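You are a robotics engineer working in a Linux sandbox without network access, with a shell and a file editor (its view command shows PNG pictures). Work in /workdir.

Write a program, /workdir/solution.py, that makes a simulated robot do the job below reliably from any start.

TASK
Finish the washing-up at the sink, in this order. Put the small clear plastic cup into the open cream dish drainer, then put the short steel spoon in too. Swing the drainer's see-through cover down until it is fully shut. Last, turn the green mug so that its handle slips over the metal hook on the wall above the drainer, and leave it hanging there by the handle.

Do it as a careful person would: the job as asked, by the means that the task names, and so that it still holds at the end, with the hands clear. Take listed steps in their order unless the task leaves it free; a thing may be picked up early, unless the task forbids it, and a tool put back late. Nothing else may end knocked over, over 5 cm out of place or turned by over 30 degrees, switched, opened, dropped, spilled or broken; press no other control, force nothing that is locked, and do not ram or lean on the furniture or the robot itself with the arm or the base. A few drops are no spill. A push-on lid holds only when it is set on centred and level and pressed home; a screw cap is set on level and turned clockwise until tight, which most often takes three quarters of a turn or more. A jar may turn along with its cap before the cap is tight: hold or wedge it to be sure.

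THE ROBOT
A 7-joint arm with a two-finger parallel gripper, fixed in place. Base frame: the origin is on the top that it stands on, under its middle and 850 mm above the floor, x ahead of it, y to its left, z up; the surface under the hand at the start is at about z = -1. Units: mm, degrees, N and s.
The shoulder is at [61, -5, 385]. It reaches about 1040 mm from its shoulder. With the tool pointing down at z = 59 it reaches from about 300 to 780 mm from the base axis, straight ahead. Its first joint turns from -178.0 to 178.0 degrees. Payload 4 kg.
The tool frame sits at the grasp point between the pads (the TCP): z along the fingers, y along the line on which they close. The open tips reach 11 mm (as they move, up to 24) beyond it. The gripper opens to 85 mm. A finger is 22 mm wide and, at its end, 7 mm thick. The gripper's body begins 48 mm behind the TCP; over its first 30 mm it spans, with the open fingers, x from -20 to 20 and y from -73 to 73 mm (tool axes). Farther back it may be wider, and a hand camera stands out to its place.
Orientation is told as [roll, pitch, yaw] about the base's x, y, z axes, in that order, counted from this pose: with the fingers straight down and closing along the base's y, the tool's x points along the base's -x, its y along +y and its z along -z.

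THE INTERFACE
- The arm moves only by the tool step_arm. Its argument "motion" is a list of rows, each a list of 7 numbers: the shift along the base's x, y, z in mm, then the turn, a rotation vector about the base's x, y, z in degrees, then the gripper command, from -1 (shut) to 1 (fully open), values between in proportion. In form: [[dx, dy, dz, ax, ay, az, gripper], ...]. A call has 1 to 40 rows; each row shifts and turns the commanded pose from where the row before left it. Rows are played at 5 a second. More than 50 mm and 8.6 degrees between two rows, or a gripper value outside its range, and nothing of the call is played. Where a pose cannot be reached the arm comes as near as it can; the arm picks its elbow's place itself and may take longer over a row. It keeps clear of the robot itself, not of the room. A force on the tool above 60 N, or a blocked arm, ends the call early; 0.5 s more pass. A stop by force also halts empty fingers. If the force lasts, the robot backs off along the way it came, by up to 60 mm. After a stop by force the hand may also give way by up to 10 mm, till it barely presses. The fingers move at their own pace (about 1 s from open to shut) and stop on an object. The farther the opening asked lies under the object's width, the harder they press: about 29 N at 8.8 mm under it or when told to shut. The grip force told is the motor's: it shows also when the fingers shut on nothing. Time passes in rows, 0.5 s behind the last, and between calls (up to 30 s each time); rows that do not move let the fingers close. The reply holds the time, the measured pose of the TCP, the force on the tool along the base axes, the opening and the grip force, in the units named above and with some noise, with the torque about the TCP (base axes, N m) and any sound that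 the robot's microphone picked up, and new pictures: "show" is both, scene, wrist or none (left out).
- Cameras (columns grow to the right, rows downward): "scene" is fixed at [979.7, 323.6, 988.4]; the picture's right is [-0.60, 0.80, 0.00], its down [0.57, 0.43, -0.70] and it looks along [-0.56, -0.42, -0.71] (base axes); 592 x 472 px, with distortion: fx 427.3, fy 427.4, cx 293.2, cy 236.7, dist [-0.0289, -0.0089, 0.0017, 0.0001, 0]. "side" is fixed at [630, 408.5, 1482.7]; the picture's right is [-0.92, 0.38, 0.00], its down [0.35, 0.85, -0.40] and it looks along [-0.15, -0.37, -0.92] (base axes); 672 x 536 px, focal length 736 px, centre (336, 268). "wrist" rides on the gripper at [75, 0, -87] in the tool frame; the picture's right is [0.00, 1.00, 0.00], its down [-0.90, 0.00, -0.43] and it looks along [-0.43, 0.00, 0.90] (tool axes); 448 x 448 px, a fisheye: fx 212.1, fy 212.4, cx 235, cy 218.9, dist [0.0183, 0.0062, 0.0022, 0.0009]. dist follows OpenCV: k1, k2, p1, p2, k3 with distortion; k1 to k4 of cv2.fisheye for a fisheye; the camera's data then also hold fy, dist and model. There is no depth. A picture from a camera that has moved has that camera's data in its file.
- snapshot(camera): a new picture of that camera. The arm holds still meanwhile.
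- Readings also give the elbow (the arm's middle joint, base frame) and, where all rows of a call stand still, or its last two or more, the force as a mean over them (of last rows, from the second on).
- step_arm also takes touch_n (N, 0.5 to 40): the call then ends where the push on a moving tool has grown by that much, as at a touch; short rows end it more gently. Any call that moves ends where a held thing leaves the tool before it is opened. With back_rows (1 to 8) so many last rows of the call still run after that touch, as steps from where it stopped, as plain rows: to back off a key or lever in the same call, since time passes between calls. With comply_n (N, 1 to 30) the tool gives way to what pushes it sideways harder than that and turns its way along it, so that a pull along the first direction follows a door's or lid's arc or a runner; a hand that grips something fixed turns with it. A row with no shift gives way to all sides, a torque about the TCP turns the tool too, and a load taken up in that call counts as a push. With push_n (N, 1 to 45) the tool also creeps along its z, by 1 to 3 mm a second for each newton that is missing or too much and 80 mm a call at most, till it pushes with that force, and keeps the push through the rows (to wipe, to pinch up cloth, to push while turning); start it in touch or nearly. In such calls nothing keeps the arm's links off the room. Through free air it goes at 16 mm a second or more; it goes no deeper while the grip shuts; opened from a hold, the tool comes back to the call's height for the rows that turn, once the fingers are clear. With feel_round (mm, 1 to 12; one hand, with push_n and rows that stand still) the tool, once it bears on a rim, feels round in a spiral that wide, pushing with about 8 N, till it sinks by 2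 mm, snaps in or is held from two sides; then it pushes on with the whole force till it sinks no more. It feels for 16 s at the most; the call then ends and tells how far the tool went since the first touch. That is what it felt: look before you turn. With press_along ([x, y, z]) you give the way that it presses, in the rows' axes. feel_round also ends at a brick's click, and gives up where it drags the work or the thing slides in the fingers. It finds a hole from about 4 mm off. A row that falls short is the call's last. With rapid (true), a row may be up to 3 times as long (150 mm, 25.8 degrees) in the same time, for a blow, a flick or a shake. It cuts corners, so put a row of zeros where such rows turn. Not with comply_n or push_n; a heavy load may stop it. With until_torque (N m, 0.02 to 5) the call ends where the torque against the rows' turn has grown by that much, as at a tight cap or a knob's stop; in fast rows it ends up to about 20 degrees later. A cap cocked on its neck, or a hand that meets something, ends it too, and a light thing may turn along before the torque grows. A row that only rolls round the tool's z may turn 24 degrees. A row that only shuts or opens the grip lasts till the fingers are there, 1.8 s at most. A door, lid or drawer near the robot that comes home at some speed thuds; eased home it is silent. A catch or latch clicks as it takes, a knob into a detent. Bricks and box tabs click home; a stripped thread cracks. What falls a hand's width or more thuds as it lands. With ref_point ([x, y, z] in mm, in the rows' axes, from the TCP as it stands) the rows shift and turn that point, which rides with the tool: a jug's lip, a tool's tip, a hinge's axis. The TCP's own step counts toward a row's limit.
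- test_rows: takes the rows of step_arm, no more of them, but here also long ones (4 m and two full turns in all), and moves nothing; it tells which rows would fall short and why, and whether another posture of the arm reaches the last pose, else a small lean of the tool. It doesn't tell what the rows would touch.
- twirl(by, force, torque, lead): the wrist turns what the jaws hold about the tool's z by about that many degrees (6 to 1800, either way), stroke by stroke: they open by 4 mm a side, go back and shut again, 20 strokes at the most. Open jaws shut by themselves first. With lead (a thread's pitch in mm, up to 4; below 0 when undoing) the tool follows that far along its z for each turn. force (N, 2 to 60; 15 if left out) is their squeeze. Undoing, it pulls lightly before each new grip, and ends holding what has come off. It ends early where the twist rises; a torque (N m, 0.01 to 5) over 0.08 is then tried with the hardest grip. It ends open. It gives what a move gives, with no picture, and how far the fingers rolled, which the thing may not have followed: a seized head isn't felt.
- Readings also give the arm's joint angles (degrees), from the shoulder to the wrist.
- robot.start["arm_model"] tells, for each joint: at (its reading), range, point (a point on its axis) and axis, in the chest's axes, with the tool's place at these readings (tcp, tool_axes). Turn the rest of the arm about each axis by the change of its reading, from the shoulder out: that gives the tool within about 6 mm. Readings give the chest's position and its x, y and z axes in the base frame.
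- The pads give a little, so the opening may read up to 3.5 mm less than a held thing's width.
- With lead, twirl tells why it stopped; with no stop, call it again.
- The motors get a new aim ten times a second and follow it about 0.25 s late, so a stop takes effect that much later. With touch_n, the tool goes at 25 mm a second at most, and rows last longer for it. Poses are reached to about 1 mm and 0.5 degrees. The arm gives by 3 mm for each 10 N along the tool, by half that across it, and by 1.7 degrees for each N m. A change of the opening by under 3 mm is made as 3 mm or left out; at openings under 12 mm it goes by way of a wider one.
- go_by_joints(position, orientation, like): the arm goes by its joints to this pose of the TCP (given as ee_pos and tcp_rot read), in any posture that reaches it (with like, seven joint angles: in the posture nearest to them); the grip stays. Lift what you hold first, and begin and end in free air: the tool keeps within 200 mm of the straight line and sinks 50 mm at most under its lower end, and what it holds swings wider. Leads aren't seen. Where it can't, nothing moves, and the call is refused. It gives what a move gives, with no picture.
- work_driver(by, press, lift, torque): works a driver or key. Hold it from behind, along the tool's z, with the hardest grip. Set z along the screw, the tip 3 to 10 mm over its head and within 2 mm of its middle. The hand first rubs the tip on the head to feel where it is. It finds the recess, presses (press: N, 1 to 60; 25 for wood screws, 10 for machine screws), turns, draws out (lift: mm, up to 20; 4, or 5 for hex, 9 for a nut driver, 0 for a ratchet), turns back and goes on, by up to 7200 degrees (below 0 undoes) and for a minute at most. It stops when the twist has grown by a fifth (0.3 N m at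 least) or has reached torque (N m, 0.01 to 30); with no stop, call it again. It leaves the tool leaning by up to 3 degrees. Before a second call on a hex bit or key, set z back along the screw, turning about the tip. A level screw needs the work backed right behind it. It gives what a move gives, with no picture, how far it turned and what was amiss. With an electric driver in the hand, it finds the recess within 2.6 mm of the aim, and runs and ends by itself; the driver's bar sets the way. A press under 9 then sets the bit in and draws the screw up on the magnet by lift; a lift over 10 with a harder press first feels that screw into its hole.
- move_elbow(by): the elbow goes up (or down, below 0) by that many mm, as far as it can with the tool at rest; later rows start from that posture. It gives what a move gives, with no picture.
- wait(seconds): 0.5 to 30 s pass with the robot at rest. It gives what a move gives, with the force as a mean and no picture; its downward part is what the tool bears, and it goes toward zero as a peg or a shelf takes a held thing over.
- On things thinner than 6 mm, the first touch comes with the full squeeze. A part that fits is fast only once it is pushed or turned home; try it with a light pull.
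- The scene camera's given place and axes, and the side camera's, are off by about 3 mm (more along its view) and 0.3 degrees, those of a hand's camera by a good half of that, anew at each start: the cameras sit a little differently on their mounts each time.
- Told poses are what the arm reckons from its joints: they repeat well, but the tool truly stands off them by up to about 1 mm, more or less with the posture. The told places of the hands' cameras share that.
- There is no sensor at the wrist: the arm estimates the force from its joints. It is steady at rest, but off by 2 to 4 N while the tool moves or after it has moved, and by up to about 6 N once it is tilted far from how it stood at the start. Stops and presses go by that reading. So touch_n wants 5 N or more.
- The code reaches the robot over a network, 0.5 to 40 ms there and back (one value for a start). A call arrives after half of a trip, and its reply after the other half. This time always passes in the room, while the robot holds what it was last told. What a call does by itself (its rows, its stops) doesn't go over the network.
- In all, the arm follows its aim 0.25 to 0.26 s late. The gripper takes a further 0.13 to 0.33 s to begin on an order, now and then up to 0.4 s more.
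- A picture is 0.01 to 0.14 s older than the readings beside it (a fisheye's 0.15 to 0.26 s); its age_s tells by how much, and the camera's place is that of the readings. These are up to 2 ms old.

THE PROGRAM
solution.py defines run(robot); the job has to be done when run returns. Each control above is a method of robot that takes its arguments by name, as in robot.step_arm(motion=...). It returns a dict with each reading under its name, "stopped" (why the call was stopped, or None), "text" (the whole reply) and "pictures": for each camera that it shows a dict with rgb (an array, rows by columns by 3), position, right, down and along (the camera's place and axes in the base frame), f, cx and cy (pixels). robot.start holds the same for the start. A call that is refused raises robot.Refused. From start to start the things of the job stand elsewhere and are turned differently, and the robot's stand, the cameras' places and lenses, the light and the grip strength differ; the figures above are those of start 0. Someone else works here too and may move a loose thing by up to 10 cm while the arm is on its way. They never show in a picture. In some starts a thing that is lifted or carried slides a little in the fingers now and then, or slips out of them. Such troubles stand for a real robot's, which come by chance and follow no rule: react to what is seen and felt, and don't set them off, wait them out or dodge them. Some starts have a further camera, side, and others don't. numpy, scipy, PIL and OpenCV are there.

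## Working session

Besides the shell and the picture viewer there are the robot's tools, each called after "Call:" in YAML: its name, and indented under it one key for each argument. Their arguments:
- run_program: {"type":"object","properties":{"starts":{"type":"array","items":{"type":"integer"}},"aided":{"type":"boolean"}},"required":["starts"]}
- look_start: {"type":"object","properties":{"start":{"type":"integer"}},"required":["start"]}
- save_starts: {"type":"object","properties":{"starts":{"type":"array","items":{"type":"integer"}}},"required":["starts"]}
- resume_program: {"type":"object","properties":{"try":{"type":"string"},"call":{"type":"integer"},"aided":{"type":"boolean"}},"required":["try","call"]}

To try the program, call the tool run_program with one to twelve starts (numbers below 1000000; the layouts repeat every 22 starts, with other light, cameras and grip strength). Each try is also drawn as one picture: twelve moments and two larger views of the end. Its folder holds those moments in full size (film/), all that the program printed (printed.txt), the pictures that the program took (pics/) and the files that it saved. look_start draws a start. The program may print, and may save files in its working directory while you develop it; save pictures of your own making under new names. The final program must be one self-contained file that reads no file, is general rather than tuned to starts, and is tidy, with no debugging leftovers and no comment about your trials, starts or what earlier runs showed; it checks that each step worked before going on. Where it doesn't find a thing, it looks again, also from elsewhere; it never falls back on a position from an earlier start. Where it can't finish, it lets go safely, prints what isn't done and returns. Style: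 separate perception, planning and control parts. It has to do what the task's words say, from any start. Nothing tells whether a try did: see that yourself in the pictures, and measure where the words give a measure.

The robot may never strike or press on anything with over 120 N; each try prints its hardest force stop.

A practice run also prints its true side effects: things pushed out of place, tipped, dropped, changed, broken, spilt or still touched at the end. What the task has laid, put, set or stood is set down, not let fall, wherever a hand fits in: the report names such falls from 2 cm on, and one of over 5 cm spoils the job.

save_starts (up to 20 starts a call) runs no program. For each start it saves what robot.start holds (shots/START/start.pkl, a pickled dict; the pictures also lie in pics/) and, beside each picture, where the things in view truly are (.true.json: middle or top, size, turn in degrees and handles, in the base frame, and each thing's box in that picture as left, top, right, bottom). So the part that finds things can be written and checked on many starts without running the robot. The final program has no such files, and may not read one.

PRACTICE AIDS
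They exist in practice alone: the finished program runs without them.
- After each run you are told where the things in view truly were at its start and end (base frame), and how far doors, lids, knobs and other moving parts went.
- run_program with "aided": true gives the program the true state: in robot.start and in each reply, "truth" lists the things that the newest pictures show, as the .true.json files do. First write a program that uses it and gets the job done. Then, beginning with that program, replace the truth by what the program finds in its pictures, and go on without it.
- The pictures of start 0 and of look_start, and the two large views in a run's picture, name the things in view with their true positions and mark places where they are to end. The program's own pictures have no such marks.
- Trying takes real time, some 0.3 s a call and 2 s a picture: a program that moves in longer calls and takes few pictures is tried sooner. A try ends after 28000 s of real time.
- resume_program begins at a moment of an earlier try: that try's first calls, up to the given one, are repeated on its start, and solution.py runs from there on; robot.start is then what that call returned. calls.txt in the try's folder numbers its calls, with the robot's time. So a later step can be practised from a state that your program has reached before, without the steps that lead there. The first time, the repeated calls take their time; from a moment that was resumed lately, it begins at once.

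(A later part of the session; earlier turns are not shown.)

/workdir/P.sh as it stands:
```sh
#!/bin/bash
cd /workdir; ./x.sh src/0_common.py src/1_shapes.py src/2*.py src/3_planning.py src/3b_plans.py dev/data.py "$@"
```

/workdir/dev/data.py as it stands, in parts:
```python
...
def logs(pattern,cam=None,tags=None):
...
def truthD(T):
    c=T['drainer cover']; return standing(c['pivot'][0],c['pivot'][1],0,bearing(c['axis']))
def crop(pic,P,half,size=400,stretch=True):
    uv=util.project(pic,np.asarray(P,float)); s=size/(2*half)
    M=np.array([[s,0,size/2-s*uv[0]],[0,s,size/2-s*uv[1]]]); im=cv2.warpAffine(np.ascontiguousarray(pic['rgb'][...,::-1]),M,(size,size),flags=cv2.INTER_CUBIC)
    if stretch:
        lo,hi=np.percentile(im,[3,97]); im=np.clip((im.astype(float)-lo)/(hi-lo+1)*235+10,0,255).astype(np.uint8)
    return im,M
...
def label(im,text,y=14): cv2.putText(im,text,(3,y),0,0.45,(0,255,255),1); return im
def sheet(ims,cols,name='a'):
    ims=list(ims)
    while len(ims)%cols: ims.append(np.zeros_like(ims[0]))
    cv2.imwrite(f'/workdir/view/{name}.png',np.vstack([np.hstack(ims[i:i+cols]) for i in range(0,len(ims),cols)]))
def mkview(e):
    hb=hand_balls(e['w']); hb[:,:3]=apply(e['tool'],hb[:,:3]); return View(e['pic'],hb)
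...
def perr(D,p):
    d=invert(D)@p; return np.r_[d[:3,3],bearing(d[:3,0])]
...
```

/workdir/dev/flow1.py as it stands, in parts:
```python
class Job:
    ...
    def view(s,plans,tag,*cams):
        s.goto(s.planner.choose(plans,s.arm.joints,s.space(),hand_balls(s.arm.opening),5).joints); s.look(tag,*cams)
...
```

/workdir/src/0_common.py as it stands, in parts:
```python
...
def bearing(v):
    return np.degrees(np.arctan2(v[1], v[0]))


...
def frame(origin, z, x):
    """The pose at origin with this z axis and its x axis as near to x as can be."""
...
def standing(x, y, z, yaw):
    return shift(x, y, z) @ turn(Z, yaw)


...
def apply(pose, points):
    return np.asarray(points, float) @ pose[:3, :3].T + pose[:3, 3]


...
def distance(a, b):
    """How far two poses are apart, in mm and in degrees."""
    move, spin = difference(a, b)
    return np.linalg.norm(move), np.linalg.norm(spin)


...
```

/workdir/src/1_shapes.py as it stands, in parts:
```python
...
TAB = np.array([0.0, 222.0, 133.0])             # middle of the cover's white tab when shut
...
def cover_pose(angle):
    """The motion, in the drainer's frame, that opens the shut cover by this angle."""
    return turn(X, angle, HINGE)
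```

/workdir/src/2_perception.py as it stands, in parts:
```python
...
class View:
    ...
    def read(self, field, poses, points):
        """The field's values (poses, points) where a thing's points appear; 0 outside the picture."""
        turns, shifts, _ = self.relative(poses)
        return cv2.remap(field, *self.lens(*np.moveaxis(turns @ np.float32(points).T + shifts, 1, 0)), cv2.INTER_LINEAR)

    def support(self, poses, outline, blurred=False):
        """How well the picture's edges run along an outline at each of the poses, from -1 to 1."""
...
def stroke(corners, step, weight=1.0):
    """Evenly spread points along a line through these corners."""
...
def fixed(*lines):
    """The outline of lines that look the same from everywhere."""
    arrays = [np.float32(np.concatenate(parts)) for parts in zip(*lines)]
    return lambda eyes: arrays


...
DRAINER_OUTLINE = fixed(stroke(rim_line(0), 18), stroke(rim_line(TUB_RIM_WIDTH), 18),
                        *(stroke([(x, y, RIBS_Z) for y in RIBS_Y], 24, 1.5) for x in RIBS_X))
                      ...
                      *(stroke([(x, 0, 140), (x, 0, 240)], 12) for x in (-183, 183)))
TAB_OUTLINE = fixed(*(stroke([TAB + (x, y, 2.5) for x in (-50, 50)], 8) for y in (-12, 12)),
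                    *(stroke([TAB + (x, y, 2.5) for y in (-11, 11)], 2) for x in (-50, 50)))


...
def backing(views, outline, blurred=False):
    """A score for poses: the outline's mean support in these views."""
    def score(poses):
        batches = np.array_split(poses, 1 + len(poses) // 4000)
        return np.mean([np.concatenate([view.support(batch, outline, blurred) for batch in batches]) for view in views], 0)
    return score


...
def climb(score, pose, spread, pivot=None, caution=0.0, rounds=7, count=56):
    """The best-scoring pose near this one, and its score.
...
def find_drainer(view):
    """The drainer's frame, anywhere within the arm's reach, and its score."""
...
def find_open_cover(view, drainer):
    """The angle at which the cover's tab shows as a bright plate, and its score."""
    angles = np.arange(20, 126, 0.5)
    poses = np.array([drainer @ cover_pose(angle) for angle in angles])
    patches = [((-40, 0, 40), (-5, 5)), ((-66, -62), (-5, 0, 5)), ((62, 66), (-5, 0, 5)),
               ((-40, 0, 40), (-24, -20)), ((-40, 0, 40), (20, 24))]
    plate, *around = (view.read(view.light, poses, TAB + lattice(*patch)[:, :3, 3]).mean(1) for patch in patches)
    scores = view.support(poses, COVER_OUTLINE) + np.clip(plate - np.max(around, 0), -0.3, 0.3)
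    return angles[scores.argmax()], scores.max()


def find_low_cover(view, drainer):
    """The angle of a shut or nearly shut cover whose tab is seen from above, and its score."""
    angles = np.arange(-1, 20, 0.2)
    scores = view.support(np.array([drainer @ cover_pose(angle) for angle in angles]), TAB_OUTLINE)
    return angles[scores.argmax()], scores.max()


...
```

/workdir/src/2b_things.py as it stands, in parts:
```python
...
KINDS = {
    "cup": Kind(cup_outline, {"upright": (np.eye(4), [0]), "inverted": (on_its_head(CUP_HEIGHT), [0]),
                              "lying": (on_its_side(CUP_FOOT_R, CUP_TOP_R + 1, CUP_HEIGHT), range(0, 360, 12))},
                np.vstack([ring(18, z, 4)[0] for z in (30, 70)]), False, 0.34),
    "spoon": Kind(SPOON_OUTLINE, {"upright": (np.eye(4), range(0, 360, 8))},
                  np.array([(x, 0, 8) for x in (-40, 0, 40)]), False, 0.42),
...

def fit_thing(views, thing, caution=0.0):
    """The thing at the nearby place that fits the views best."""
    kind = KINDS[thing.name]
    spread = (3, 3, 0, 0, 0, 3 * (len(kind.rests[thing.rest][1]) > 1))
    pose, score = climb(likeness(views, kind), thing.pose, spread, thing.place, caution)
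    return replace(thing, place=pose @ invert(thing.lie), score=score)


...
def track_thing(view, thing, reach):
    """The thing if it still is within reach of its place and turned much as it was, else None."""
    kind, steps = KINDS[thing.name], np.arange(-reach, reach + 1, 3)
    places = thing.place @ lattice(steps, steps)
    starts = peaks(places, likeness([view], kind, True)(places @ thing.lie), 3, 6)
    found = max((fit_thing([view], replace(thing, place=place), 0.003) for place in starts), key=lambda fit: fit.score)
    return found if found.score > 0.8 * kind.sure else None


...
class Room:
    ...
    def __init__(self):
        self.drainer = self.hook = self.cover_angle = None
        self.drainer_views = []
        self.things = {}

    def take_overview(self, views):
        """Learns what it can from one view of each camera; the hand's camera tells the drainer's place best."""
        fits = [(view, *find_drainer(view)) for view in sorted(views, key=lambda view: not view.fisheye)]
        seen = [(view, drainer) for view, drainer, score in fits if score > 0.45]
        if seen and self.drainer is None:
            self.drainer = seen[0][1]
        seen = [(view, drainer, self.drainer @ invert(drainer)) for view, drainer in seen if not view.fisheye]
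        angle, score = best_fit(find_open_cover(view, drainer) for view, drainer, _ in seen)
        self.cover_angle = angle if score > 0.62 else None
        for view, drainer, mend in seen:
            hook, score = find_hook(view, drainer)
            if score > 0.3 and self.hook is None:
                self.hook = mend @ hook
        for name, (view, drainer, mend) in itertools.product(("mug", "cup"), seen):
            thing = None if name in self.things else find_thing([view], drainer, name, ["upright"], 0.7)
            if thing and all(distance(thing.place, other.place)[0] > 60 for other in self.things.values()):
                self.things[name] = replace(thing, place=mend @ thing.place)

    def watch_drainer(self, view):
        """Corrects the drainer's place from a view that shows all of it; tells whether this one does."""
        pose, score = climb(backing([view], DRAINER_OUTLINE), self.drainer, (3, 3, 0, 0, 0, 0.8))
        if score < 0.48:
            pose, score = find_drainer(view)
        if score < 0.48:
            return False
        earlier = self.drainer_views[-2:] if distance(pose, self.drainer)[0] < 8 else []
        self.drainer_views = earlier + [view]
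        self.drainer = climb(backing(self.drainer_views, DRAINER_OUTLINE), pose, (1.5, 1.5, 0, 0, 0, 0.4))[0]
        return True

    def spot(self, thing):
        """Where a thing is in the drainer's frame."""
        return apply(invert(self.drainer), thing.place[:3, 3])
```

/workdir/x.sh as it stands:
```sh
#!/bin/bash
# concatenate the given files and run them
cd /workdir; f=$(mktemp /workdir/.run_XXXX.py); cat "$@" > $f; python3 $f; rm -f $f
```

```bash
cd /workdir && cat > dev/p32.py <<'E'
for run in sorted(glob.glob('runs/017_*')):
    run=run.split('/')[-1]; est=[]
    for e in logs(run,'wrist'):
        if not e['tag'].startswith('shut_cover'): continue
        v=mkview(e); D=truthD(e['T'])
        if not est: est.append(e['drainer'])
        p,s=climb(backing([v],DRAINER_OUTLINE),e['drainer'],(3,3,0,0,0,0.8)); est.append(p)
        m=standing(*np.mean([q[:3,3] for q in est],0),bearing(np.mean([q[:3,0] for q in est],0)))
        now=e['T']['drainer cover']['now']; f=find_open_cover if now>20 else find_low_cover
        print(f"{e['id'][4:40]:36s} true {now} own %.1f %.2f"%f(v,p),'mean %.1f %.2f'%f(v,m),'err',perr(D,m)[[0,1,3]])
E
time ./P.sh dev/p32.py
```

```text
start0:8:shut_cover.look_from        true 112.0 own 89.5 0.25 mean 89.0 0.24 err [-1.9  1.7 -0.3]
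start0:9:shut_cover.swing_cover      true 112.0 own 111.5 0.72 mean 111.0 0.68 err [-0.7  1.8 -0.5]
start0:10:shut_cover.look_from       true -0.0 own 0.4 0.37 mean 0.4 0.35 err [ 0.1 -0.2  0.2]
start10:7:shut_cover.look_from       true 112.0 own 113.5 0.21 mean 113.5 0.23 err [-0.3 -1.1  0.2]
start10:8:shut_cover.swing_cover     true 112.0 own 112.0 0.67 mean 111.0 0.69 err [0.4 0.8 0. ]
start10:9:shut_cover.look_from       true -0.0 own -0.8 0.41 mean -0.6 0.39 err [ 0.8 -3.5  0. ]
start11:8:shut_cover.look_from       true 112.0 own 102.5 0.14 mean 101.5 0.16 err [-2.1  1.7 -0.2]
start11:9:shut_cover.swing_cover     true 112.0 own 111.5 0.61 mean 111.5 0.64 err [-1.   1.9 -0.3]
start11:10:shut_cover.look_from      true -0.0 own -0.4 0.50 mean 0.6 0.45 err [-0.5 -0.1 -0.3]
start12:6:shut_cover.look_from       true 112.0 own 67.5 0.36 mean 67.5 0.37 err [-2.9 -2.3 -0.2]
start12:7:shut_cover.swing_cover     true 112.0 own 112.5 0.59 mean 111.5 0.63 err [-0.6 -0.4 -0. ]
start12:8:shut_cover.look_from       true -0.0 own 0.8 0.32 mean 0.6 0.37 err [ 0.1 -3.3 -0.4]
start13:6:shut_cover.look_from       true 112.0 own 56.0 0.21 mean 56.5 0.21 err [-2.4 -1.4 -0.1]
start13:7:shut_cover.swing_cover     true 112.0 own 111.0 0.51 mean 111.0 0.46 err [-0.3 -1.3  0. ]
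start13:8:shut_cover.look_from       true -0.0 own 0.8 0.34 mean -0.0 0.39 err [ 0.  -0.9  0.4]
start14:7:shut_cover.look_from       true 112.0 own 56.0 0.19 mean 56.5 0.17 err [ 0.6 -2.1  0.2]
start14:8:shut_cover.swing_cover     true 112.0 own 111.5 0.60 mean 111.5 0.59 err [ 1.7 -2.3  0.1]
start14:9:shut_cover.look_from       true -0.0 own 0.8 0.36 mean 0.8 0.29 err [ 1.5 -0.5 -0.3]
start15:8:shut_cover.look_from       true 112.0 own 71.5 0.27 mean 49.0 0.27 err [ 0.5 -1.5 -0.2]
start15:9:shut_cover.swing_cover     true 112.0 own 111.5 0.58 mean 111.5 0.56 err [ 1.  -1.4 -0.1]
start15:10:shut_cover.look_from      true -0.0 own 0.6 0.28 mean -0.2 0.36 err [ 0.7 -0.7 -0.1]
start16:8:shut_cover.look_from       true 112.0 own 56.5 0.23 mean 56.5 0.21 err [-2.2 -1.8 -0.3]
start16:9:shut_cover.swing_cover     true 112.0 own 112.0 0.64 mean 111.0 0.55 err [ 0.3  1.  -0.3]
start16:10:shut_cover.look_from      true -0.0 own 0.8 0.30 mean 1.8 0.26 err [ 1.1 -3.9 -0.3]
start17:6:shut_cover.look_from       true 112.0 own 67.5 0.25 mean 67.5 0.23 err [ 0.5 -0.1 -0.3]
start17:7:shut_cover.swing_cover     true 112.0 own 111.0 0.65 mean 111.0 0.65 err [ 0.8 -0.4 -0.4]
start17:8:shut_cover.look_from       true -0.0 own -0.4 0.40 mean -0.0 0.38 err [ 0.6 -0.   0.1]
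start7:6:shut_cover.look_from        true 112.0 own 112.0 0.27 mean 112.0 0.26 err [-0.6 -3.1 -0.1]
start7:7:shut_cover.swing_cover      true 112.0 own 112.5 0.70 mean 110.5 0.71 err [-0.5  0.6 -0.2]
start7:8:shut_cover.look_from        true -0.0 own 0.6 0.28 mean 2.4 0.23 err [-0.4 -5.1  0.1]
start8:6:shut_cover.look_from        true 112.0 own 60.0 0.30 mean 60.0 0.29 err [-2.3 -2.1  0.1]
start8:7:shut_cover.swing_cover      true 112.0 own 111.5 0.63 mean 110.5 0.65 err [ 0.6 -0.2  0.1]
start8:8:shut_cover.look_from        true -0.0 own 0.6 0.33 mean 1.2 0.30 err [ 1.8 -4.2  0.2]
start9:11:shut_cover.look_from       true 112.0 own 45.0 0.41 mean 46.0 0.38 err [-0.1  1.1  0. ]
start9:12:shut_cover.swing_cover     true 112.0 own 111.5 0.75 mean 111.5 0.73 err [ 0.3  1.3 -0.2]
start9:13:shut_cover.look_from       true -0.0 own 0.8 0.36 mean -0.4 0.30 err [-0.5 -1.8  0.2]
real	0m2.604s
user	0m2.544s
sys	0m0.180s
```

```bash
cd /workdir && cat > dev/p33.py <<'E'
ims=[]
for e in logs('01[237]_start*','wrist',('shut_cover.look_from','shut','drainer')):
    v=mkview(e); D=truthD(e['T'])
    p,s=climb(backing([v],DRAINER_OUTLINE),D,(3,3,0,0,0,0.8))
    now=e['T']['drainer cover']['now']
    angles=np.arange(-1,20,.2); sc=v.support(np.array([p@cover_pose(a) for a in angles]),TAB_OUTLINE)
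    print(f"{e['id'][:36]:36s} {s:.2f} true {now} near0 %.2f  beyond3 %.2f"%(sc[angles<=1.5].max(),sc[angles>3].max()))
    if abs(now)<3 and e['id'].startswith('017'):
        im,M=crop(e['pic'],apply(p,TAB),70,300); ims.append(label(im,e['id'][4:12]+' %.2f'%sc.max()))
sheet(ims,4)
E
time ./P.sh dev/p33.py
```

```text
012_start1:16:drainer                0.64 true 111.9 near0 0.03  beyond3 0.24
012_start1:23:shut                   0.58 true -0.0 near0 0.33  beyond3 0.25
013_start0:34:drainer                0.64 true 112.0 near0 0.00  beyond3 0.00
013_start0:42:shut                   0.62 true -0.0 near0 0.40  beyond3 0.27
013_start2:15:drainer                0.61 true 112.0 near0 0.01  beyond3 0.26
013_start2:23:shut                   0.55 true -0.0 near0 0.36  beyond3 0.18
013_start3:15:drainer                0.61 true 112.0 near0 0.00  beyond3 0.00
013_start3:23:shut                   0.54 true -0.0 near0 0.30  beyond3 0.20
013_start4:15:drainer                0.56 true 112.0 near0 0.04  beyond3 0.10
013_start4:23:shut                   0.58 true -0.0 near0 0.37  beyond3 0.24
013_start5:27:drainer                0.63 true 112.0 near0 0.10  beyond3 0.28
013_start5:35:shut                   0.54 true -0.0 near0 0.20  beyond3 0.25
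013_start6:22:drainer                0.59 true 112.0 near0 0.04  beyond3 0.13
013_start6:31:shut                   0.59 true -0.0 near0 0.41  beyond3 0.14
017_start0:8:shut_cover.look_from    0.64 true 112.0 near0 0.00  beyond3 0.00
017_start0:10:shut_cover.look_from   0.64 true -0.0 near0 0.37  beyond3 0.11
017_start10:7:shut_cover.look_from   0.56 true 112.0 near0 0.28  beyond3 0.22
017_start10:9:shut_cover.look_from   0.62 true -0.0 near0 0.41  beyond3 0.04
017_start11:8:shut_cover.look_from   0.64 true 112.0 near0 0.02  beyond3 0.00
017_start11:10:shut_cover.look_from  0.65 true -0.0 near0 0.51  beyond3 0.10
017_start12:6:shut_cover.look_from   0.62 true 112.0 near0 -0.00  beyond3 0.29
017_start12:8:shut_cover.look_from   0.57 true -0.0 near0 0.31  beyond3 0.12
017_start13:6:shut_cover.look_from   0.60 true 112.0 near0 0.00  beyond3 0.00
017_start13:8:shut_cover.look_from   0.67 true -0.0 near0 0.34  beyond3 0.11
017_start14:7:shut_cover.look_from   0.64 true 112.0 near0 0.07  beyond3 0.22
017_start14:9:shut_cover.look_from   0.59 true -0.0 near0 0.36  beyond3 0.15
017_start15:8:shut_cover.look_from   0.63 true 112.0 near0 -0.01  beyond3 0.32
017_start15:10:shut_cover.look_from  0.66 true -0.0 near0 0.29  beyond3 0.06
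017_start16:8:shut_cover.look_from   0.61 true 112.0 near0 0.00  beyond3 0.00
017_start16:10:shut_cover.look_from  0.64 true -0.0 near0 0.30  beyond3 0.19
017_start17:6:shut_cover.look_from   0.64 true 112.0 near0 0.00  beyond3 0.25
017_start17:8:shut_cover.look_from   0.61 true -0.0 near0 0.40  beyond3 0.08
017_start7:6:shut_cover.look_from    0.56 true 112.0 near0 0.26  beyond3 0.20
017_start7:8:shut_cover.look_from    0.60 true -0.0 near0 0.28  beyond3 0.22
017_start8:6:shut_cover.look_from    0.58 true 112.0 near0 0.00  beyond3 0.00
017_start8:8:shut_cover.look_from    0.63 true -0.0 near0 0.33  beyond3 0.18
017_start9:11:shut_cover.look_from   0.67 true 112.0 near0 0.06  beyond3 0.25
017_start9:13:shut_cover.look_from   0.68 true -0.0 near0 0.36  beyond3 0.16
real	0m3.112s
user	0m2.846s
sys	0m0.316s
```

View /workdir/view/a.png

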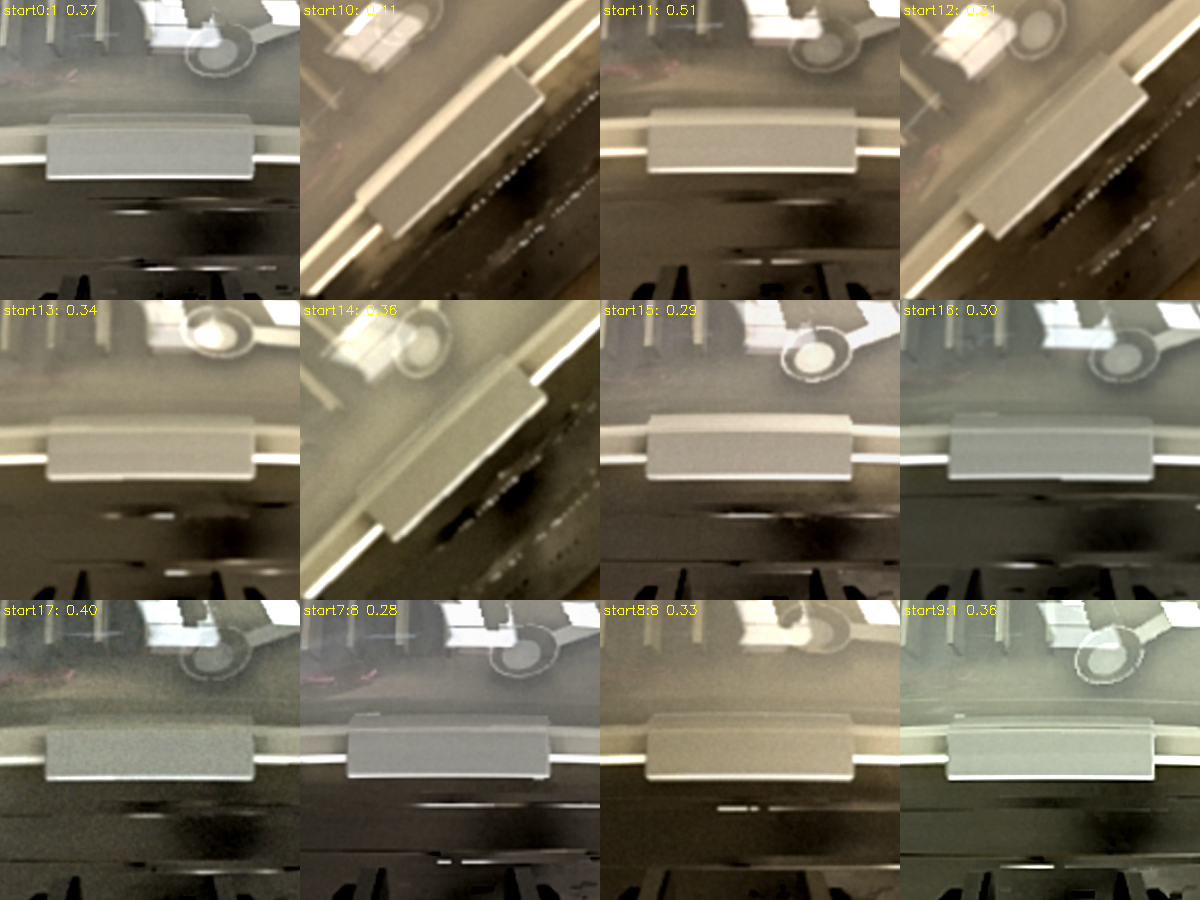

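```bash
cd /workdir && cat > dev/p34.py <<'E'
rows=[];VS=[]
for e in logs('017_start*','wrist',('shut_cover.look_from',)):
    v=mkview(e); D=truthD(e['T']); now=e['T']['drainer cover']['now']
    if abs(now)>3: continue
    p,s=climb(backing([v],DRAINER_OUTLINE),D,(3,3,0,0,0,0.8)); VS.append((v,p))
ys=np.arange(195,245,1.5)
print('y  ',' '.join('%4.0f'%y for y in ys))
for xs,name in (((-45,45),'tab'),((60,130),'rim')):
  for v,p in VS[:12]:
    print(name,' '.join('%4.0f'%(100*v.support(p[None],fixed(stroke([(x,y,135.5) for x in xs],4)))[0]) for y in ys))
xs=np.arange(42,58,1.)
print('x  ',' '.join('%4.0f'%y for y in xs))
for v,p in VS:
    print('end',' '.join('%4.0f'%(100*v.support(p[None],fixed(*[stroke([(s*x,y,135.5) for y in (211,233)],2) for s in (-1,1)]))[0]) for x in xs))
E
time ./P.sh dev/p34.py
```

```text
y    195  196  198  200  201  202  204  206  207  208  210  212  213  214  216  218  219  220  222  224  225  226  228  230  231  232  234  236  237  238  240  242  243  244
tab   15   21   25   24   26   34   35   23   18   25   28   26   19   11    5    2    1    1    6   15   12    5    6   19   33   35   36   40   35   17    4   11   26   31
tab   17   29   33   19   10   20   30   33   32   37   40   38   36   27   11    2    2    2    0   -1   -0    0    3   21   43   46   42   40   31   15    7   13   20   23
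tab   22   19   15   21   28   28   25   27   34   43   44   31   11    2    0    1    3    5    4    3    5   25   44   44   40   41   33   15    4    8   19   23   24   26
tab   17   22   25   22   22   27   28   21   16   21   28   31   29   28   19    7    5    6    3    0    0    1    2   17   39   39   33   37   35   23    7    6   17   23
tab   11   19   26   26   20   19   25   25   22   25   32   37   43   42   27   14   11   10   17   19   11    6    8   25   42   40   34   37   34   21    7    3    4    8
tab    6   13   18   19   22   28   27   18   20   32   39   40   41   36   22    8    7    8    3   -1   -1   -0    2   14   38   45   37   37   36   27   10    3    6   16
tab   13   17   16   10   10   23   33   33   25   21   31   35   36   29   13    2   -0   -0    1    1   -0   -1    1   16   40   45   41   40   36   20    6    5    7   11
tab   11   17   21   20   19   22   25   22   16   20   31   38   40   43   35   19   11    9   14   15    9    7    9   24   39   36   34   38   35   21   12   21   33   34
tab   18   21   18   11    6   13   22   22   18   20   23   22   16    6    3    3    1   -0    0    2    2    2    1    7   30   41   39   40   39   25    7    1    4   14
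tab   15   22   28   27   25   28   30   25   18   24   35   39   42   39   22   10    6    4    6    6    3    2    6   23   34   34   38   39   26    9    7   19   24   28
tab   17   24   19    9   16   31   34   25   18   22   30   34   30   25   11    2    1    0    1    1   -0   -0    2   16   40   43   37   39   37   24    8    5   16   22
tab   18   28   35   34   26   23   26   29   28   26   25   33   42   43   30    9    2    5   16   23   16    7    6   15   33   39   39   42   36   18    3    2   10   19
rim   25   22   16   12    9    9    7   12   25   34   33   23   19   21   14    7   11   29   45   47   44   42   37   23    7    0   -1   -1    2   10   13    9    7   12
rim   17   12    5    3    4    4   10   24   36   41   44   46   43   36   24   16   19   27   30   28   26   29   31   18    4   -1   -2   -1    2    4    9   13   14   13
rim   19   14    6    3    8   20   32   35   32   34   43   44   33   17   15   32   45   48   45   42   36   21    6    0   -0    3   10   14   10    7   13   20   26   30
rim   19   18   11    3    2    6   11   18   28   33   29   25   30   36   29   14   10   22   33   35   31   30   30   27   13    1   -3   -4   -5   -3    1    7   12   13
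rim   24   21   14    5    2    5    8   15   26   33   34   32   39   45   41   22   12   27   43   47   42   40   38   28   12    3    0    1    1    2    7   13   15   18
rim   12   12   10    9   10   15   16   18   27   36   38   39   43   43   34   16   11   21   29   32   32   33   33   28   15    4    0   -0   -0   -1   -1    4   12   15
rim   19   18   12    6    3    4    6   17   32   39   40   42   45   39   27   19   21   35   46   44   38   39   37   25    9    1    1    2    1    1    7   12   10    7
rim   28   26   20   10    6   10   11   12   23   33   35   33   38   46   42   23    8   18   38   47   45   41   40   32   16    3    0    1    3    7   21   37   43   43
rim   24   22   15    9    5    3    3    8   22   32   32   22    8    3    1    0    3   18   38   47   46   43   40   29   12    1   -2   -3   -3   -3    1    4    3    4
rim   24   23   14    4    2    8   11   12   23   34   37   34   38   44   37   17    9   25   43   47   42   41   38   26    9    1    2    7   13   12    7    9   13   14
rim   13   11    9    9   14   18   15   18   30   36   31   23   24   27   17    5    8   26   43   47   43   41   38   26    9    1    1    1    4    7   11   20   27   33
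rim   28   27   20   10    5    6    8   13   25   35   35   30   35   44   40   20    7   19   40   48   46   43   40   28   10    1    0    2    8   14   13    7    7   10
x     42   43   44   45   46   47   48   49   50   51   52   53   54   55   56   57
end  -11  -11   -9   -5    1    8   12   11    4   -6  -15  -21  -22  -21  -20  -20
end  -15  -14  -12   -9   -4    2    5    4   -2  -10  -18  -24  -26  -27  -27  -27
end  -16  -15  -14  -10   -5    2    7    9    7    2   -6  -12  -15  -17  -17  -17
end  -13  -11   -9   -6   -2    1    1    1   -3   -8  -11  -16  -19  -20  -21  -21
end  -23  -22  -18  -11   -2    4    6    4   -2  -10  -19  -24  -26  -25  -24  -23
end  -15  -14  -11   -7   -4   -1    1    1   -3   -9  -17  -22  -24  -25  -25  -24
end  -13  -13  -11   -7   -3    2    3   -1   -8  -16  -23  -25  -26  -25  -24  -24
end  -24  -21  -15   -6    3    8    7    2   -6  -15  -22  -25  -25  -25  -24  -24
end   -9   -9   -7   -4    1    8   14   14    8   -2  -12  -19  -21  -20  -18  -17
end  -17  -13   -7   -2    3    6    4   -2  -10  -17  -21  -23  -23  -23  -23  -23
end  -11  -10   -9   -6    0    6    8    6   -2  -11  -19  -24  -26  -26  -25  -24
end  -20  -19  -15   -7    3   12   14   10    2   -9  -18  -23  -24  -24  -23  -23
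real	0m1.746s
user	0m1.709s
sys	0m0.233s
```

```bash
cd /workdir && cat > dev/p33.py <<'E'
EDGE=fixed(*(stroke([TAB + (x, y, 2.5) for x in (-44, 44)], 8) for y in (10, 14)))
PLAIN=fixed(stroke([TAB + (x, 3, 2.5) for x in (-44, 44)], 8), *(stroke([TAB + (side*x, 12, 2.5) for x in (56, 100)], 8) for side in (-1,1)))
for e in logs('01[237]_start*','wrist',('shut_cover.look_from','shut','drainer')):
    v=mkview(e); D=truthD(e['T'])
    p,s=climb(backing([v],DRAINER_OUTLINE),D,(3,3,0,0,0,0.8))
    now=e['T']['drainer cover']['now']
    angles=np.arange(-1.4,20,.2); P=np.array([p@cover_pose(a) for a in angles]); sc=v.support(P,EDGE)-v.support(P,PLAIN)
    print(f"{e['id'][:36]:36s} {s:.2f} true {now} best %.1f near0 %.2f  beyond3 %.2f"%(angles[sc.argmax()],sc[angles<=1.5].max(),sc[angles>3].max()))
E
time ./P.sh dev/p33.py
```

```text
012_start1:16:drainer                0.64 true 111.9 best 17.0 near0 -0.08  beyond3 0.13
012_start1:23:shut                   0.58 true -0.0 best -1.4 near0 0.26  beyond3 0.09
013_start0:34:drainer                0.64 true 112.0 best -1.4 near0 0.00  beyond3 0.00
013_start0:42:shut                   0.62 true -0.0 best -1.4 near0 0.24  beyond3 0.08
013_start2:15:drainer                0.61 true 112.0 best 6.4 near0 -0.11  beyond3 0.08
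013_start2:23:shut                   0.55 true -0.0 best -1.4 near0 0.27  beyond3 0.12
013_start3:15:drainer                0.61 true 112.0 best -1.4 near0 0.00  beyond3 0.00
013_start3:23:shut                   0.54 true -0.0 best -1.2 near0 0.27  beyond3 0.19
013_start4:15:drainer                0.56 true 112.0 best 19.8 near0 0.02  beyond3 0.02
013_start4:23:shut                   0.58 true -0.0 best -1.4 near0 0.23  beyond3 0.11
013_start5:27:drainer                0.63 true 112.0 best 13.8 near0 -0.07  beyond3 0.09
013_start5:35:shut                   0.54 true -0.0 best -0.4 near0 0.25  beyond3 0.15
013_start6:22:drainer                0.59 true 112.0 best 18.8 near0 0.02  beyond3 0.02
013_start6:31:shut                   0.59 true -0.0 best -1.4 near0 0.24  beyond3 0.11
017_start0:8:shut_cover.look_from    0.64 true 112.0 best -1.4 near0 0.00  beyond3 0.00
017_start0:10:shut_cover.look_from   0.64 true -0.0 best -0.0 near0 0.32  beyond3 0.20
017_start10:7:shut_cover.look_from   0.56 true 112.0 best -1.4 near0 0.05  beyond3 0.02
017_start10:9:shut_cover.look_from   0.62 true -0.0 best -0.2 near0 0.40  beyond3 0.19
017_start11:8:shut_cover.look_from   0.64 true 112.0 best -1.4 near0 0.00  beyond3 0.00
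017_start11:10:shut_cover.look_from  0.65 true -0.0 best -1.4 near0 0.41  beyond3 0.18
017_start12:6:shut_cover.look_from   0.62 true 112.0 best 7.0 near0 -0.12  beyond3 0.09
017_start12:8:shut_cover.look_from   0.57 true -0.0 best -0.0 near0 0.41  beyond3 0.21
017_start13:6:shut_cover.look_from   0.60 true 112.0 best -1.4 near0 0.00  beyond3 0.00
017_start13:8:shut_cover.look_from   0.67 true -0.0 best -0.0 near0 0.34  beyond3 0.19
017_start14:7:shut_cover.look_from   0.64 true 112.0 best 13.8 near0 -0.06  beyond3 0.01
017_start14:9:shut_cover.look_from   0.59 true -0.0 best -0.0 near0 0.41  beyond3 0.22
017_start15:8:shut_cover.look_from   0.63 true 112.0 best 6.2 near0 -0.12  beyond3 0.13
017_start15:10:shut_cover.look_from  0.66 true -0.0 best -0.0 near0 0.42  beyond3 0.27
017_start16:8:shut_cover.look_from   0.61 true 112.0 best -1.4 near0 0.00  beyond3 0.00
017_start16:10:shut_cover.look_from  0.64 true -0.0 best -0.0 near0 0.34  beyond3 0.20
017_start17:6:shut_cover.look_from   0.64 true 112.0 best 5.4 near0 -0.15  beyond3 0.07
017_start17:8:shut_cover.look_from   0.61 true -0.0 best 0.2 near0 0.40  beyond3 0.17
017_start7:6:shut_cover.look_from    0.56 true 112.0 best -1.4 near0 0.02  beyond3 0.00
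017_start7:8:shut_cover.look_from    0.60 true -0.0 best -0.4 near0 0.33  beyond3 0.23
017_start8:6:shut_cover.look_from    0.58 true 112.0 best -1.4 near0 0.00  beyond3 0.00
017_start8:8:shut_cover.look_from    0.63 true -0.0 best -0.2 near0 0.41  beyond3 0.23
017_start9:11:shut_cover.look_from   0.67 true 112.0 best 13.0 near0 -0.08  beyond3 0.10
017_start9:13:shut_cover.look_from   0.68 true -0.0 best 0.2 near0 0.32  beyond3 0.26
real	0m2.861s
user	0m2.666s
sys	0m0.265s
```

```bash
cd /workdir && python3 - <<'E'
import re
p='src/2_perception.py'; s=open(p).read()
s=s.replace('''TAB_OUTLINE = fixed(*(stroke([TAB + (x, y, 2.5) for x in (-50, 50)], 8) for y in (-12, 12)),
                    *(stroke([TAB + (x, y, 2.5) for y in (-11, 11)], 2) for x in (-50, 50)))
''','''TAB_EDGE = fixed(*(stroke([TAB + (x, y, 2.5) for x in (-44, 44)], 8) for y in (10, 14)))
BESIDE_TAB_EDGE = fixed(*(stroke([TAB + (x, y, 2.5) for x in ends], 8) for *ends, y in ((-44, 44, 3), (-100, -56, 12), (56, 100, 12))))
''')
s=s.replace('''    scores = view.support(np.array([drainer @ cover_pose(angle) for angle in angles]), TAB_OUTLINE)
''','''    poses = np.array([drainer @ cover_pose(angle) for angle in angles])
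    scores = view.support(poses, TAB_EDGE) - view.support(poses, BESIDE_TAB_EDGE)
''')
open(p,'w').write(s)
p='src/2b_things.py'; s=open(p).read()
s=s.replace('''def fit_thing(views, thing, caution=0.0):
    """The thing at the nearby place that fits the views best."""
    kind = KINDS[thing.name]
    spread = (3, 3, 0, 0, 0, 3 * (len(kind.rests[thing.rest][1]) > 1))
''','''def fit_thing(views, thing, caution=0.0, swivel=3.0):
    """The thing at the nearby place that fits the views best."""
    kind = KINDS[thing.name]
    spread = (3, 3, 0, 0, 0, swivel * (len(kind.rests[thing.rest][1]) > 1))
''')
s=s.replace("fit_thing([view], replace(thing, place=place), 0.003) for","fit_thing([view], replace(thing, place=place), 0.003, 1.2) for")
a=s.index("    def watch_drainer"); b=s.index("    def spot(")
s=s[:a]+'''    def watch_drainer(self, view):
        """The drainer's frame as this view shows it. Each view of all of it goes into the mean that is kept."""
        pose, score = climb(backing([view], DRAINER_OUTLINE), self.drainer, (3, 3, 0, 0, 0, 0.8))
        if score < 0.48:
            pose, score = find_drainer(view)
        if score < 0.48:
            return self.drainer
        self.sightings = [pose] + [earlier for earlier in self.sightings[:3] if distance(earlier, pose)[0] < 18]
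        mean = np.mean(self.sightings, 0)
        self.drainer = frame(mean[:3, 3], Z, mean[:3, 0])
        return pose

'''+s[b:]
s=s.replace("        self.drainer_views = []\n","        self.sightings = []\n")
s=s.replace("""            self.drainer = seen[0][1]
""","""            self.drainer = seen[0][1]
            self.sightings = [self.drainer]
""")
open(p,'w').write(s)
E
for s in 9 0 11 16; do echo "=== $s"; cut -c1-210 runs/017_start$s/printed.txt | awk '/shut_cover/{exit} {print}' | head -60; done
```

```text
=== 9
     find_open_cover 112.50 0.92 (0.0s)
     find_open_cover 111.50 0.98 (0.0s)
     find_hook [637.5  69.9   7. ] 44.7 0.42 (0.1s)
     find_hook [633.8  78.9   3.2] 45.1 0.49 (0.1s)
     find_thing mug upright 0.56 [262.3  94.8   3. ] yaw -80 (0.3s)
     find_thing cup upright 0.53 [202.3 314.    3. ] yaw -0 (0.1s)
# 5 t18 pic 0 put_in:cup.take.locate.look_from w85.2
     find_thing cup upright 0.54 [199.4 319.8   3. ] yaw 0 (0.1s)
     choose_with_sequel score 212 pen 30 q [ 57  73 -43  41  47  93  -9] grip [-16.1  32.   75.7] [-0.2 -0.2 -1. ] goal [-108.   36.] 0 (4.7s)
# 9 t31 pic 1 put_in:cup.take w36.0
     track_thing upright 0.45 [199.8 319.1   3. ] yaw -0 (0.0s)
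# 11 t34 step put_in:cup.take D [183.7 351.3  78.4] F [-0.3, 0.4, -0.1] w 36.0 free
Mishap: the fingers missed the cup
# 17 t47 pic 2 put_in:cup.take.locate.look_from w20.0
     find_thing cup upright 0.51 [250.6 259.7   3. ] yaw 0 (0.1s)
     choose_with_sequel score 201 pen 36 q [ 44  59 -40  75  58  66  37] grip [-35.7   2.1  75.7] [ 0.1 -0.3 -1. ] goal [-108.   36.] -60 (6.1s)
# 22 t66 pic 3 put_in:cup.take w36.0
     track_thing upright 0.58 [251.5 257.5   3. ] yaw -0 (0.0s)
# 24 t70 step put_in:cup.take D [216.  259.6  78.7] F [-0.3, 0.3, 0.1] w 36.0 free
# 27 t78 step put_in:cup D [-123.4   68.6  228.9] F [0.0, 1.9, -2.0] w 0.0 ['heard: thud', 'stopped in row 21: the held thing left the tool; the commanded pose is now the m']
Mishap: the cup slipped out of the fingers
# 33 t92 pic 4 put_in:cup.take.locate.look_from w20.0
     drainer [457.  149.2   0. ] 44.7 moved [ 1.3 -0.6  0. ] -0.0
     find_thing cup None (0.1s)
# 37 t106 pic 5 put_in:cup.take.locate.look_from w20.0
     find_thing cup lying 0.45 [-139.8   30.3   18. ] yaw -87 (1.5s)
Mishap: no clear way for the arm was found
# 41 t115 pic 6 put_in:cup.take.locate.look_from w20.0
     drainer [456.5 149.2   0. ] 44.9 moved [-0.3  0.4  0. ] 0.2
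     find_thing cup None (0.1s)
# 44 t120 pic 7 put_in:cup.take.locate.look_from w20.0
     drainer [456.3 149.2   0. ] 44.9 moved [-0.2  0.2  0. ] 0.0
     find_thing cup lying 0.45 [-139.8   30.5   18. ] yaw -87 (1.8s)
Mishap: no clear way for the arm was found
The cup went into the drainer, but may not have been set down properly: no clear way for the arm was found
# 49 t127 pic 8 put_in:spoon.take.locate.look_from w20.0
     find_thing spoon upright 0.49 [ 90.7 311.6   3. ] yaw 90 (1.5s)
     choose_with_sequel score 235 pen 50 q [  81   53    8   83   13   55 -129] grip [10.2  0.  22.6] [-0.3  0.  -0.9] goal [-75. 118.] 35 (1.6s)
# 53 t137 pic 9 put_in:spoon.take w26.8
     track_thing upright 0.51 [ 91.1 311.4   3. ] yaw 90 (0.0s)
# 55 t141 step put_in:spoon.take D [ 91.2 320.1  35.5] F [-1.0, 2.3, 0.2] w 26.8 free
# 56 t142 step put_in:spoon.take D [ 91.5 321.4  29.9] F [-0.9, 0.4, -0.8] w 26.8 touched
     choose score 271 pen 0 q [  63   36   23  114   -1   49 -141]  (0.0s)
# 61 t153 step put_in:spoon.set_down D [-67.1 123.2  46.7] F [0.6, 0.6, -0.7] w 14.8 touched
# 65 t158 pic 10 put_in:spoon w27.2
     track_thing upright 0.60 [-76.7 118.1  18. ] yaw 35 (0.0s)
=== 0
     find_open_cover 112.00 0.90 (0.0s)
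     find_open_cover 112.00 0.92 (0.0s)
     find_hook [ 551.  -343.6    4. ] -0.1 0.48 (0.1s)
     find_hook [ 548.9 -346.     2.1] 0.1 0.53 (0.1s)
     find_thing mug upright 0.63 [267.   49.7   3. ] yaw 92 (0.3s)
     find_thing cup upright 0.42 [255.  221.9   3. ] yaw -0 (0.1s)
# 4 t16 pic 0 put_in:cup.take.locate.look_from w85.1
     find_thing cup upright 0.52 [253.9 224.2   3. ] yaw 0 (0.1s)
     choose_with_sequel score 216 pen 33 q [ 38  84  93  50 -71  93  75] grip [-29.9  19.6  75.7] [-0.  -0.3 -1. ] goal [-108.   36.] -30 (3.6s)
# 10 t32 pic 1 put_in:cup.take w36.1
     track_thing upright 0.47 [253.  223.6   3. ] yaw 0 (0.0s)
# 12 t35 step put_in:cup.take D [223.3 243.1  78.4] F [-1.6, 2.4, 0.6] w 36.1 free
Mishap: the fingers missed the cup
# 18 t47 pic 2 put_in:cup.take.locate.look_from w20.0
     find_thing cup upright 0.49 [234.3 312.5   3. ] yaw 0 (0.1s)
     choose_with_sequel score 231 pen 33 q [ 44  81  82  46 -61  91  63] grip [-29.9  19.6  75.7] [-0.  -0.3 -1. ] goal [-108.   36.] -30 (5.1s)
# 22 t60 pic 3 put_in:cup.take w36.1
     track_thing upright 0.49 [232.3 311.2   3. ] yaw 0 (0.0s)
# 24 t64 step put_in:cup.take D [202.7 330.4  78.6] F [-1.3, 0.6, 0.4] w 36.1 free
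     choose score 267 pen 0 q [ 49  55  93 124 -44  63  96]  (0.0s)
# 29 t76 step put_in:cup.set_down D [-123.8   66.9   95. ] F [-0.4, 1.7, 1.0] w 7.1 touched
# 33 t80 pic 4 put_in:cup w36.1
     track_thing upright 0.55 [-110.3   41.    18. ] yaw -30 (0.0s)
# 37 t86 pic 5 put_in:spoon.take.locate.look_from w36.1
     find_thing spoon upright 0.53 [ 94.2 316.8   3. ] yaw 90 (1.4s)
     choose_with_sequel score 255 pen 0 q [ 54  77  85  90 -77  85 125] grip [ 2.  0. 24.] [ 0.  0. -1.] goal [-88. 122.] 25 (0.8s)
# 41 t96 pic 6 put_in:spoon.take w27.1
     track_thing upright 0.57 [ 93.6 313.6   3. ] yaw 90 (0.0s)
# 43 t100 step put_in:spoon.take D [ 93.5 315.6  36.9] F [-0.6, 1.9, 0.3] w 27.1 free
# 44 t102 step put_in:spoon.take D [ 93.5 314.6  27. ] F [-0.8, -0.8, -0.3] w 27.1 touched
     choose score 252 pen 0 q [ 43  66  95 127 -68  79 108]  (0.0s)
# 49 t113 step put_in:spoon.set_down D [-85.6 123.8  41.7] F [0.5, -0.6, 2.3] w 14.7 touched
# 53 t117 pic 7 put_in:spoon w26.9
     track_thing upright 0.56 [-86.4 124.8  18. ] yaw 24 (0.0s)
=== 11
     find_open_cover 112.00 0.94 (0.0s)
     find_open_cover 111.50 0.89 (0.0s)
     find_hook [636.  151.4   0.9] 45.3 0.49 (0.1s)
     find_hook [630.9 147.4   2.7] 44.9 0.49 (0.1s)
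     find_thing mug upright 0.63 [276.8 111.9   3. ] yaw 79 (0.2s)
     find_thing cup upright 0.44 [233.  329.3   3. ] yaw 1 (0.1s)
# 6 t17 pic 0 put_in:cup.take.locate.look_from w85.3
     find_thing cup upright 0.42 [228.7 329.7   3. ] yaw -0 (0.1s)
     choose_with_sequel score 203 pen 39 q [ 53  59 -35  73  55  57  63] grip [-32.  -16.1  75.7] [ 0.2 -0.2 -1. ] goal [-108.   36.] -90 (5.8s)
# 10 t32 pic 1 put_in:cup.take w36.8
     track_thing upright 0.46 [226.9 326.3   3. ] yaw -0 (0.0s)
# 12 t34 step put_in:cup.take D [188.3 315.3 107.4] F [-0.6, 0.4, 0.5] w 36.8 touched
Mishap: the arm stopped in row 6: the force on the tool changed by as much as was asked; the commanded pose now lies on the row's line, as far along as the tool got
# 16 t43 pic 2 put_in:cup.take.locate.look_from w36.8
     find_thing cup upright 0.37 [161.4 266.5   3. ] yaw -0 (0.1s)
     choose_with_sequel score 213 pen 33 q [ 57  63 -34  61  46  77  13] grip [-29.9  19.6  75.7] [-0.  -0.3 -1. ] goal [-108.   36.] -30 (5.5s)
# 20 t53 pic 3 put_in:cup.take w36.8
     track_thing upright 0.38 [160.  266.9   3. ] yaw -0 (0.0s)
# 22 t57 step put_in:cup.take D [130.3 286.1  78.6] F [0.8, -0.3, 0.7] w 36.8 free
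     choose score 228 pen 0 q [ 41  23  -9 119  22  50  10]  (0.0s)
# 29 t72 step put_in:cup.set_down D [-124.2   68.    95.7] F [0.5, -0.7, 2.2] w 7.1 touched
# 33 t76 pic 4 put_in:cup w35.9
     track_thing upright 0.45 [-112.    44.1   18. ] yaw -30 (0.0s)
# 37 t80 pic 5 put_in:spoon.take.locate.look_from w35.9
     find_thing spoon upright 0.51 [ 92.9 313.5   3. ] yaw 90 (1.4s)
     choose_with_sequel score 231 pen 0 q [ 86  56  40  82 -40  56  98] grip [ 2.  0. 24.] [ 0.  0. -1.] goal [-88. 122.] 25 (0.8s)
# 43 t91 pic 6 put_in:spoon.take w27.3
     track_thing upright 0.55 [ 91.8 311.2   3. ] yaw 90 (0.0s)
# 45 t94 step put_in:spoon.take D [ 92.5 313.   36.9] F [-0.3, 0.2, 1.4] w 27.3 free
# 46 t96 step put_in:spoon.take D [ 92.  312.7  26.9] F [0.7, -0.2, 1.3] w 27.3 touched
     choose score 231 pen 0 q [ 86  38  59 125 -49  45  76]  (0.0s)
# 52 t108 step put_in:spoon.set_down D [-85.9 122.8  41.6] F [0.0, 0.5, 1.6] w 14.7 touched
# 56 t113 pic 7 put_in:spoon w26.9
     track_thing upright 0.50 [-88.6 124.   18. ] yaw 25 (0.0s)
=== 16
     find_open_cover 111.50 0.78 (0.0s)
     find_open_cover 111.50 0.94 (0.0s)
     find_hook [629.4  67.6   2.9] 44.7 0.47 (0.1s)
     find_hook [634.5  69.4  -0.6] 45.1 0.50 (0.1s)
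     find_thing mug upright 0.67 [275.7  44.5   3. ] yaw 82 (0.3s)
     find_thing cup upright 0.42 [248.1 192.2   3. ] yaw 0 (0.1s)
# 6 t18 pic 0 put_in:cup.take.locate.look_from w85.2
     find_thing cup upright 0.44 [257.8 196.2   3. ] yaw -0 (0.1s)
     choose_with_sequel score 206 pen 30 q [ 50  73 -30  34  39  91   8] grip [-16.1  32.   75.7] [-0.2 -0.2 -1. ] goal [-108.   36.] 0 (4.0s)
# 11 t30 pic 1 put_in:cup.take w36.5
     track_thing upright 0.43 [255.6 198.9   3. ] yaw -0 (0.0s)
# 13 t33 step put_in:cup.take D [244.  236.2 105.8] F [0.2, 0.8, 2.1] w 36.5 touched
Mishap: the arm stopped in row 7: the force on the tool changed by as much as was asked; the commanded pose now lies on the row's line, as far along as the tool got
# 17 t42 pic 2 put_in:cup.take.locate.look_from w36.5
     find_thing cup upright 0.53 [247.4 285.1   3. ] yaw -0 (0.1s)
     choose_with_sequel score 208 pen 33 q [ 50  69 -46  54  57  84  15] grip [-29.9  19.6  75.7] [-0.  -0.3 -1. ] goal [-108.   36.] -30 (6.8s)
# 22 t59 pic 3 put_in:cup.take w36.5
     track_thing upright 0.45 [246.  288.3   3. ] yaw -0 (0.0s)
# 24 t62 step put_in:cup.take D [216.1 307.7  79. ] F [0.7, 0.4, 1.1] w 36.5 free
     choose score 225 pen 0 q [ 13  22 -32 127  35  50   5]  (0.0s)
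# 31 t78 step put_in:cup.set_down D [-124.6   68.3   94.9] F [0.3, 0.7, 0.4] w 7.7 touched
# 35 t82 pic 4 put_in:cup w36.5
     track_thing upright 0.47 [-109.5   45.    18. ] yaw -30 (0.0s)
# 39 t87 pic 5 put_in:spoon.take.locate.look_from w36.5
     find_thing spoon upright 0.50 [ 96.3 315.9   3. ] yaw 91 (1.2s)
     choose_with_sequel score 226 pen 0 q [ 87  52  44  96 -45  51 111] grip [ 2.  0. 24.] [ 0.  0. -1.] goal [-88. 122.] 25 (0.8s)
# 45 t102 pic 6 put_in:spoon.take w27.1
     track_thing upright 0.51 [ 92.5 314.9   3. ] yaw 90 (0.0s)
# 47 t106 step put_in:spoon.take D [ 92.5 317.1  37.2] F [-0.3, 0.8, 1.7] w 27.1 free
# 48 t107 step put_in:spoon.take D [ 93.  316.7  28. ] F [-0.5, 1.0, 2.7] w 27.1 touched
     choose score 227 pen 0 q [ 81  37  66 133 -53  44  93]  (0.0s)
# 53 t118 step put_in:spoon.set_down D [-87.2 123.6  42.2] F [0.8, 0.2, 1.8] w 14.9 touched
# 57 t123 pic 7 put_in:spoon w27.6
     track_thing upright 0.55 [-88.  125.6  18. ] yaw 25 (0.0s)
```

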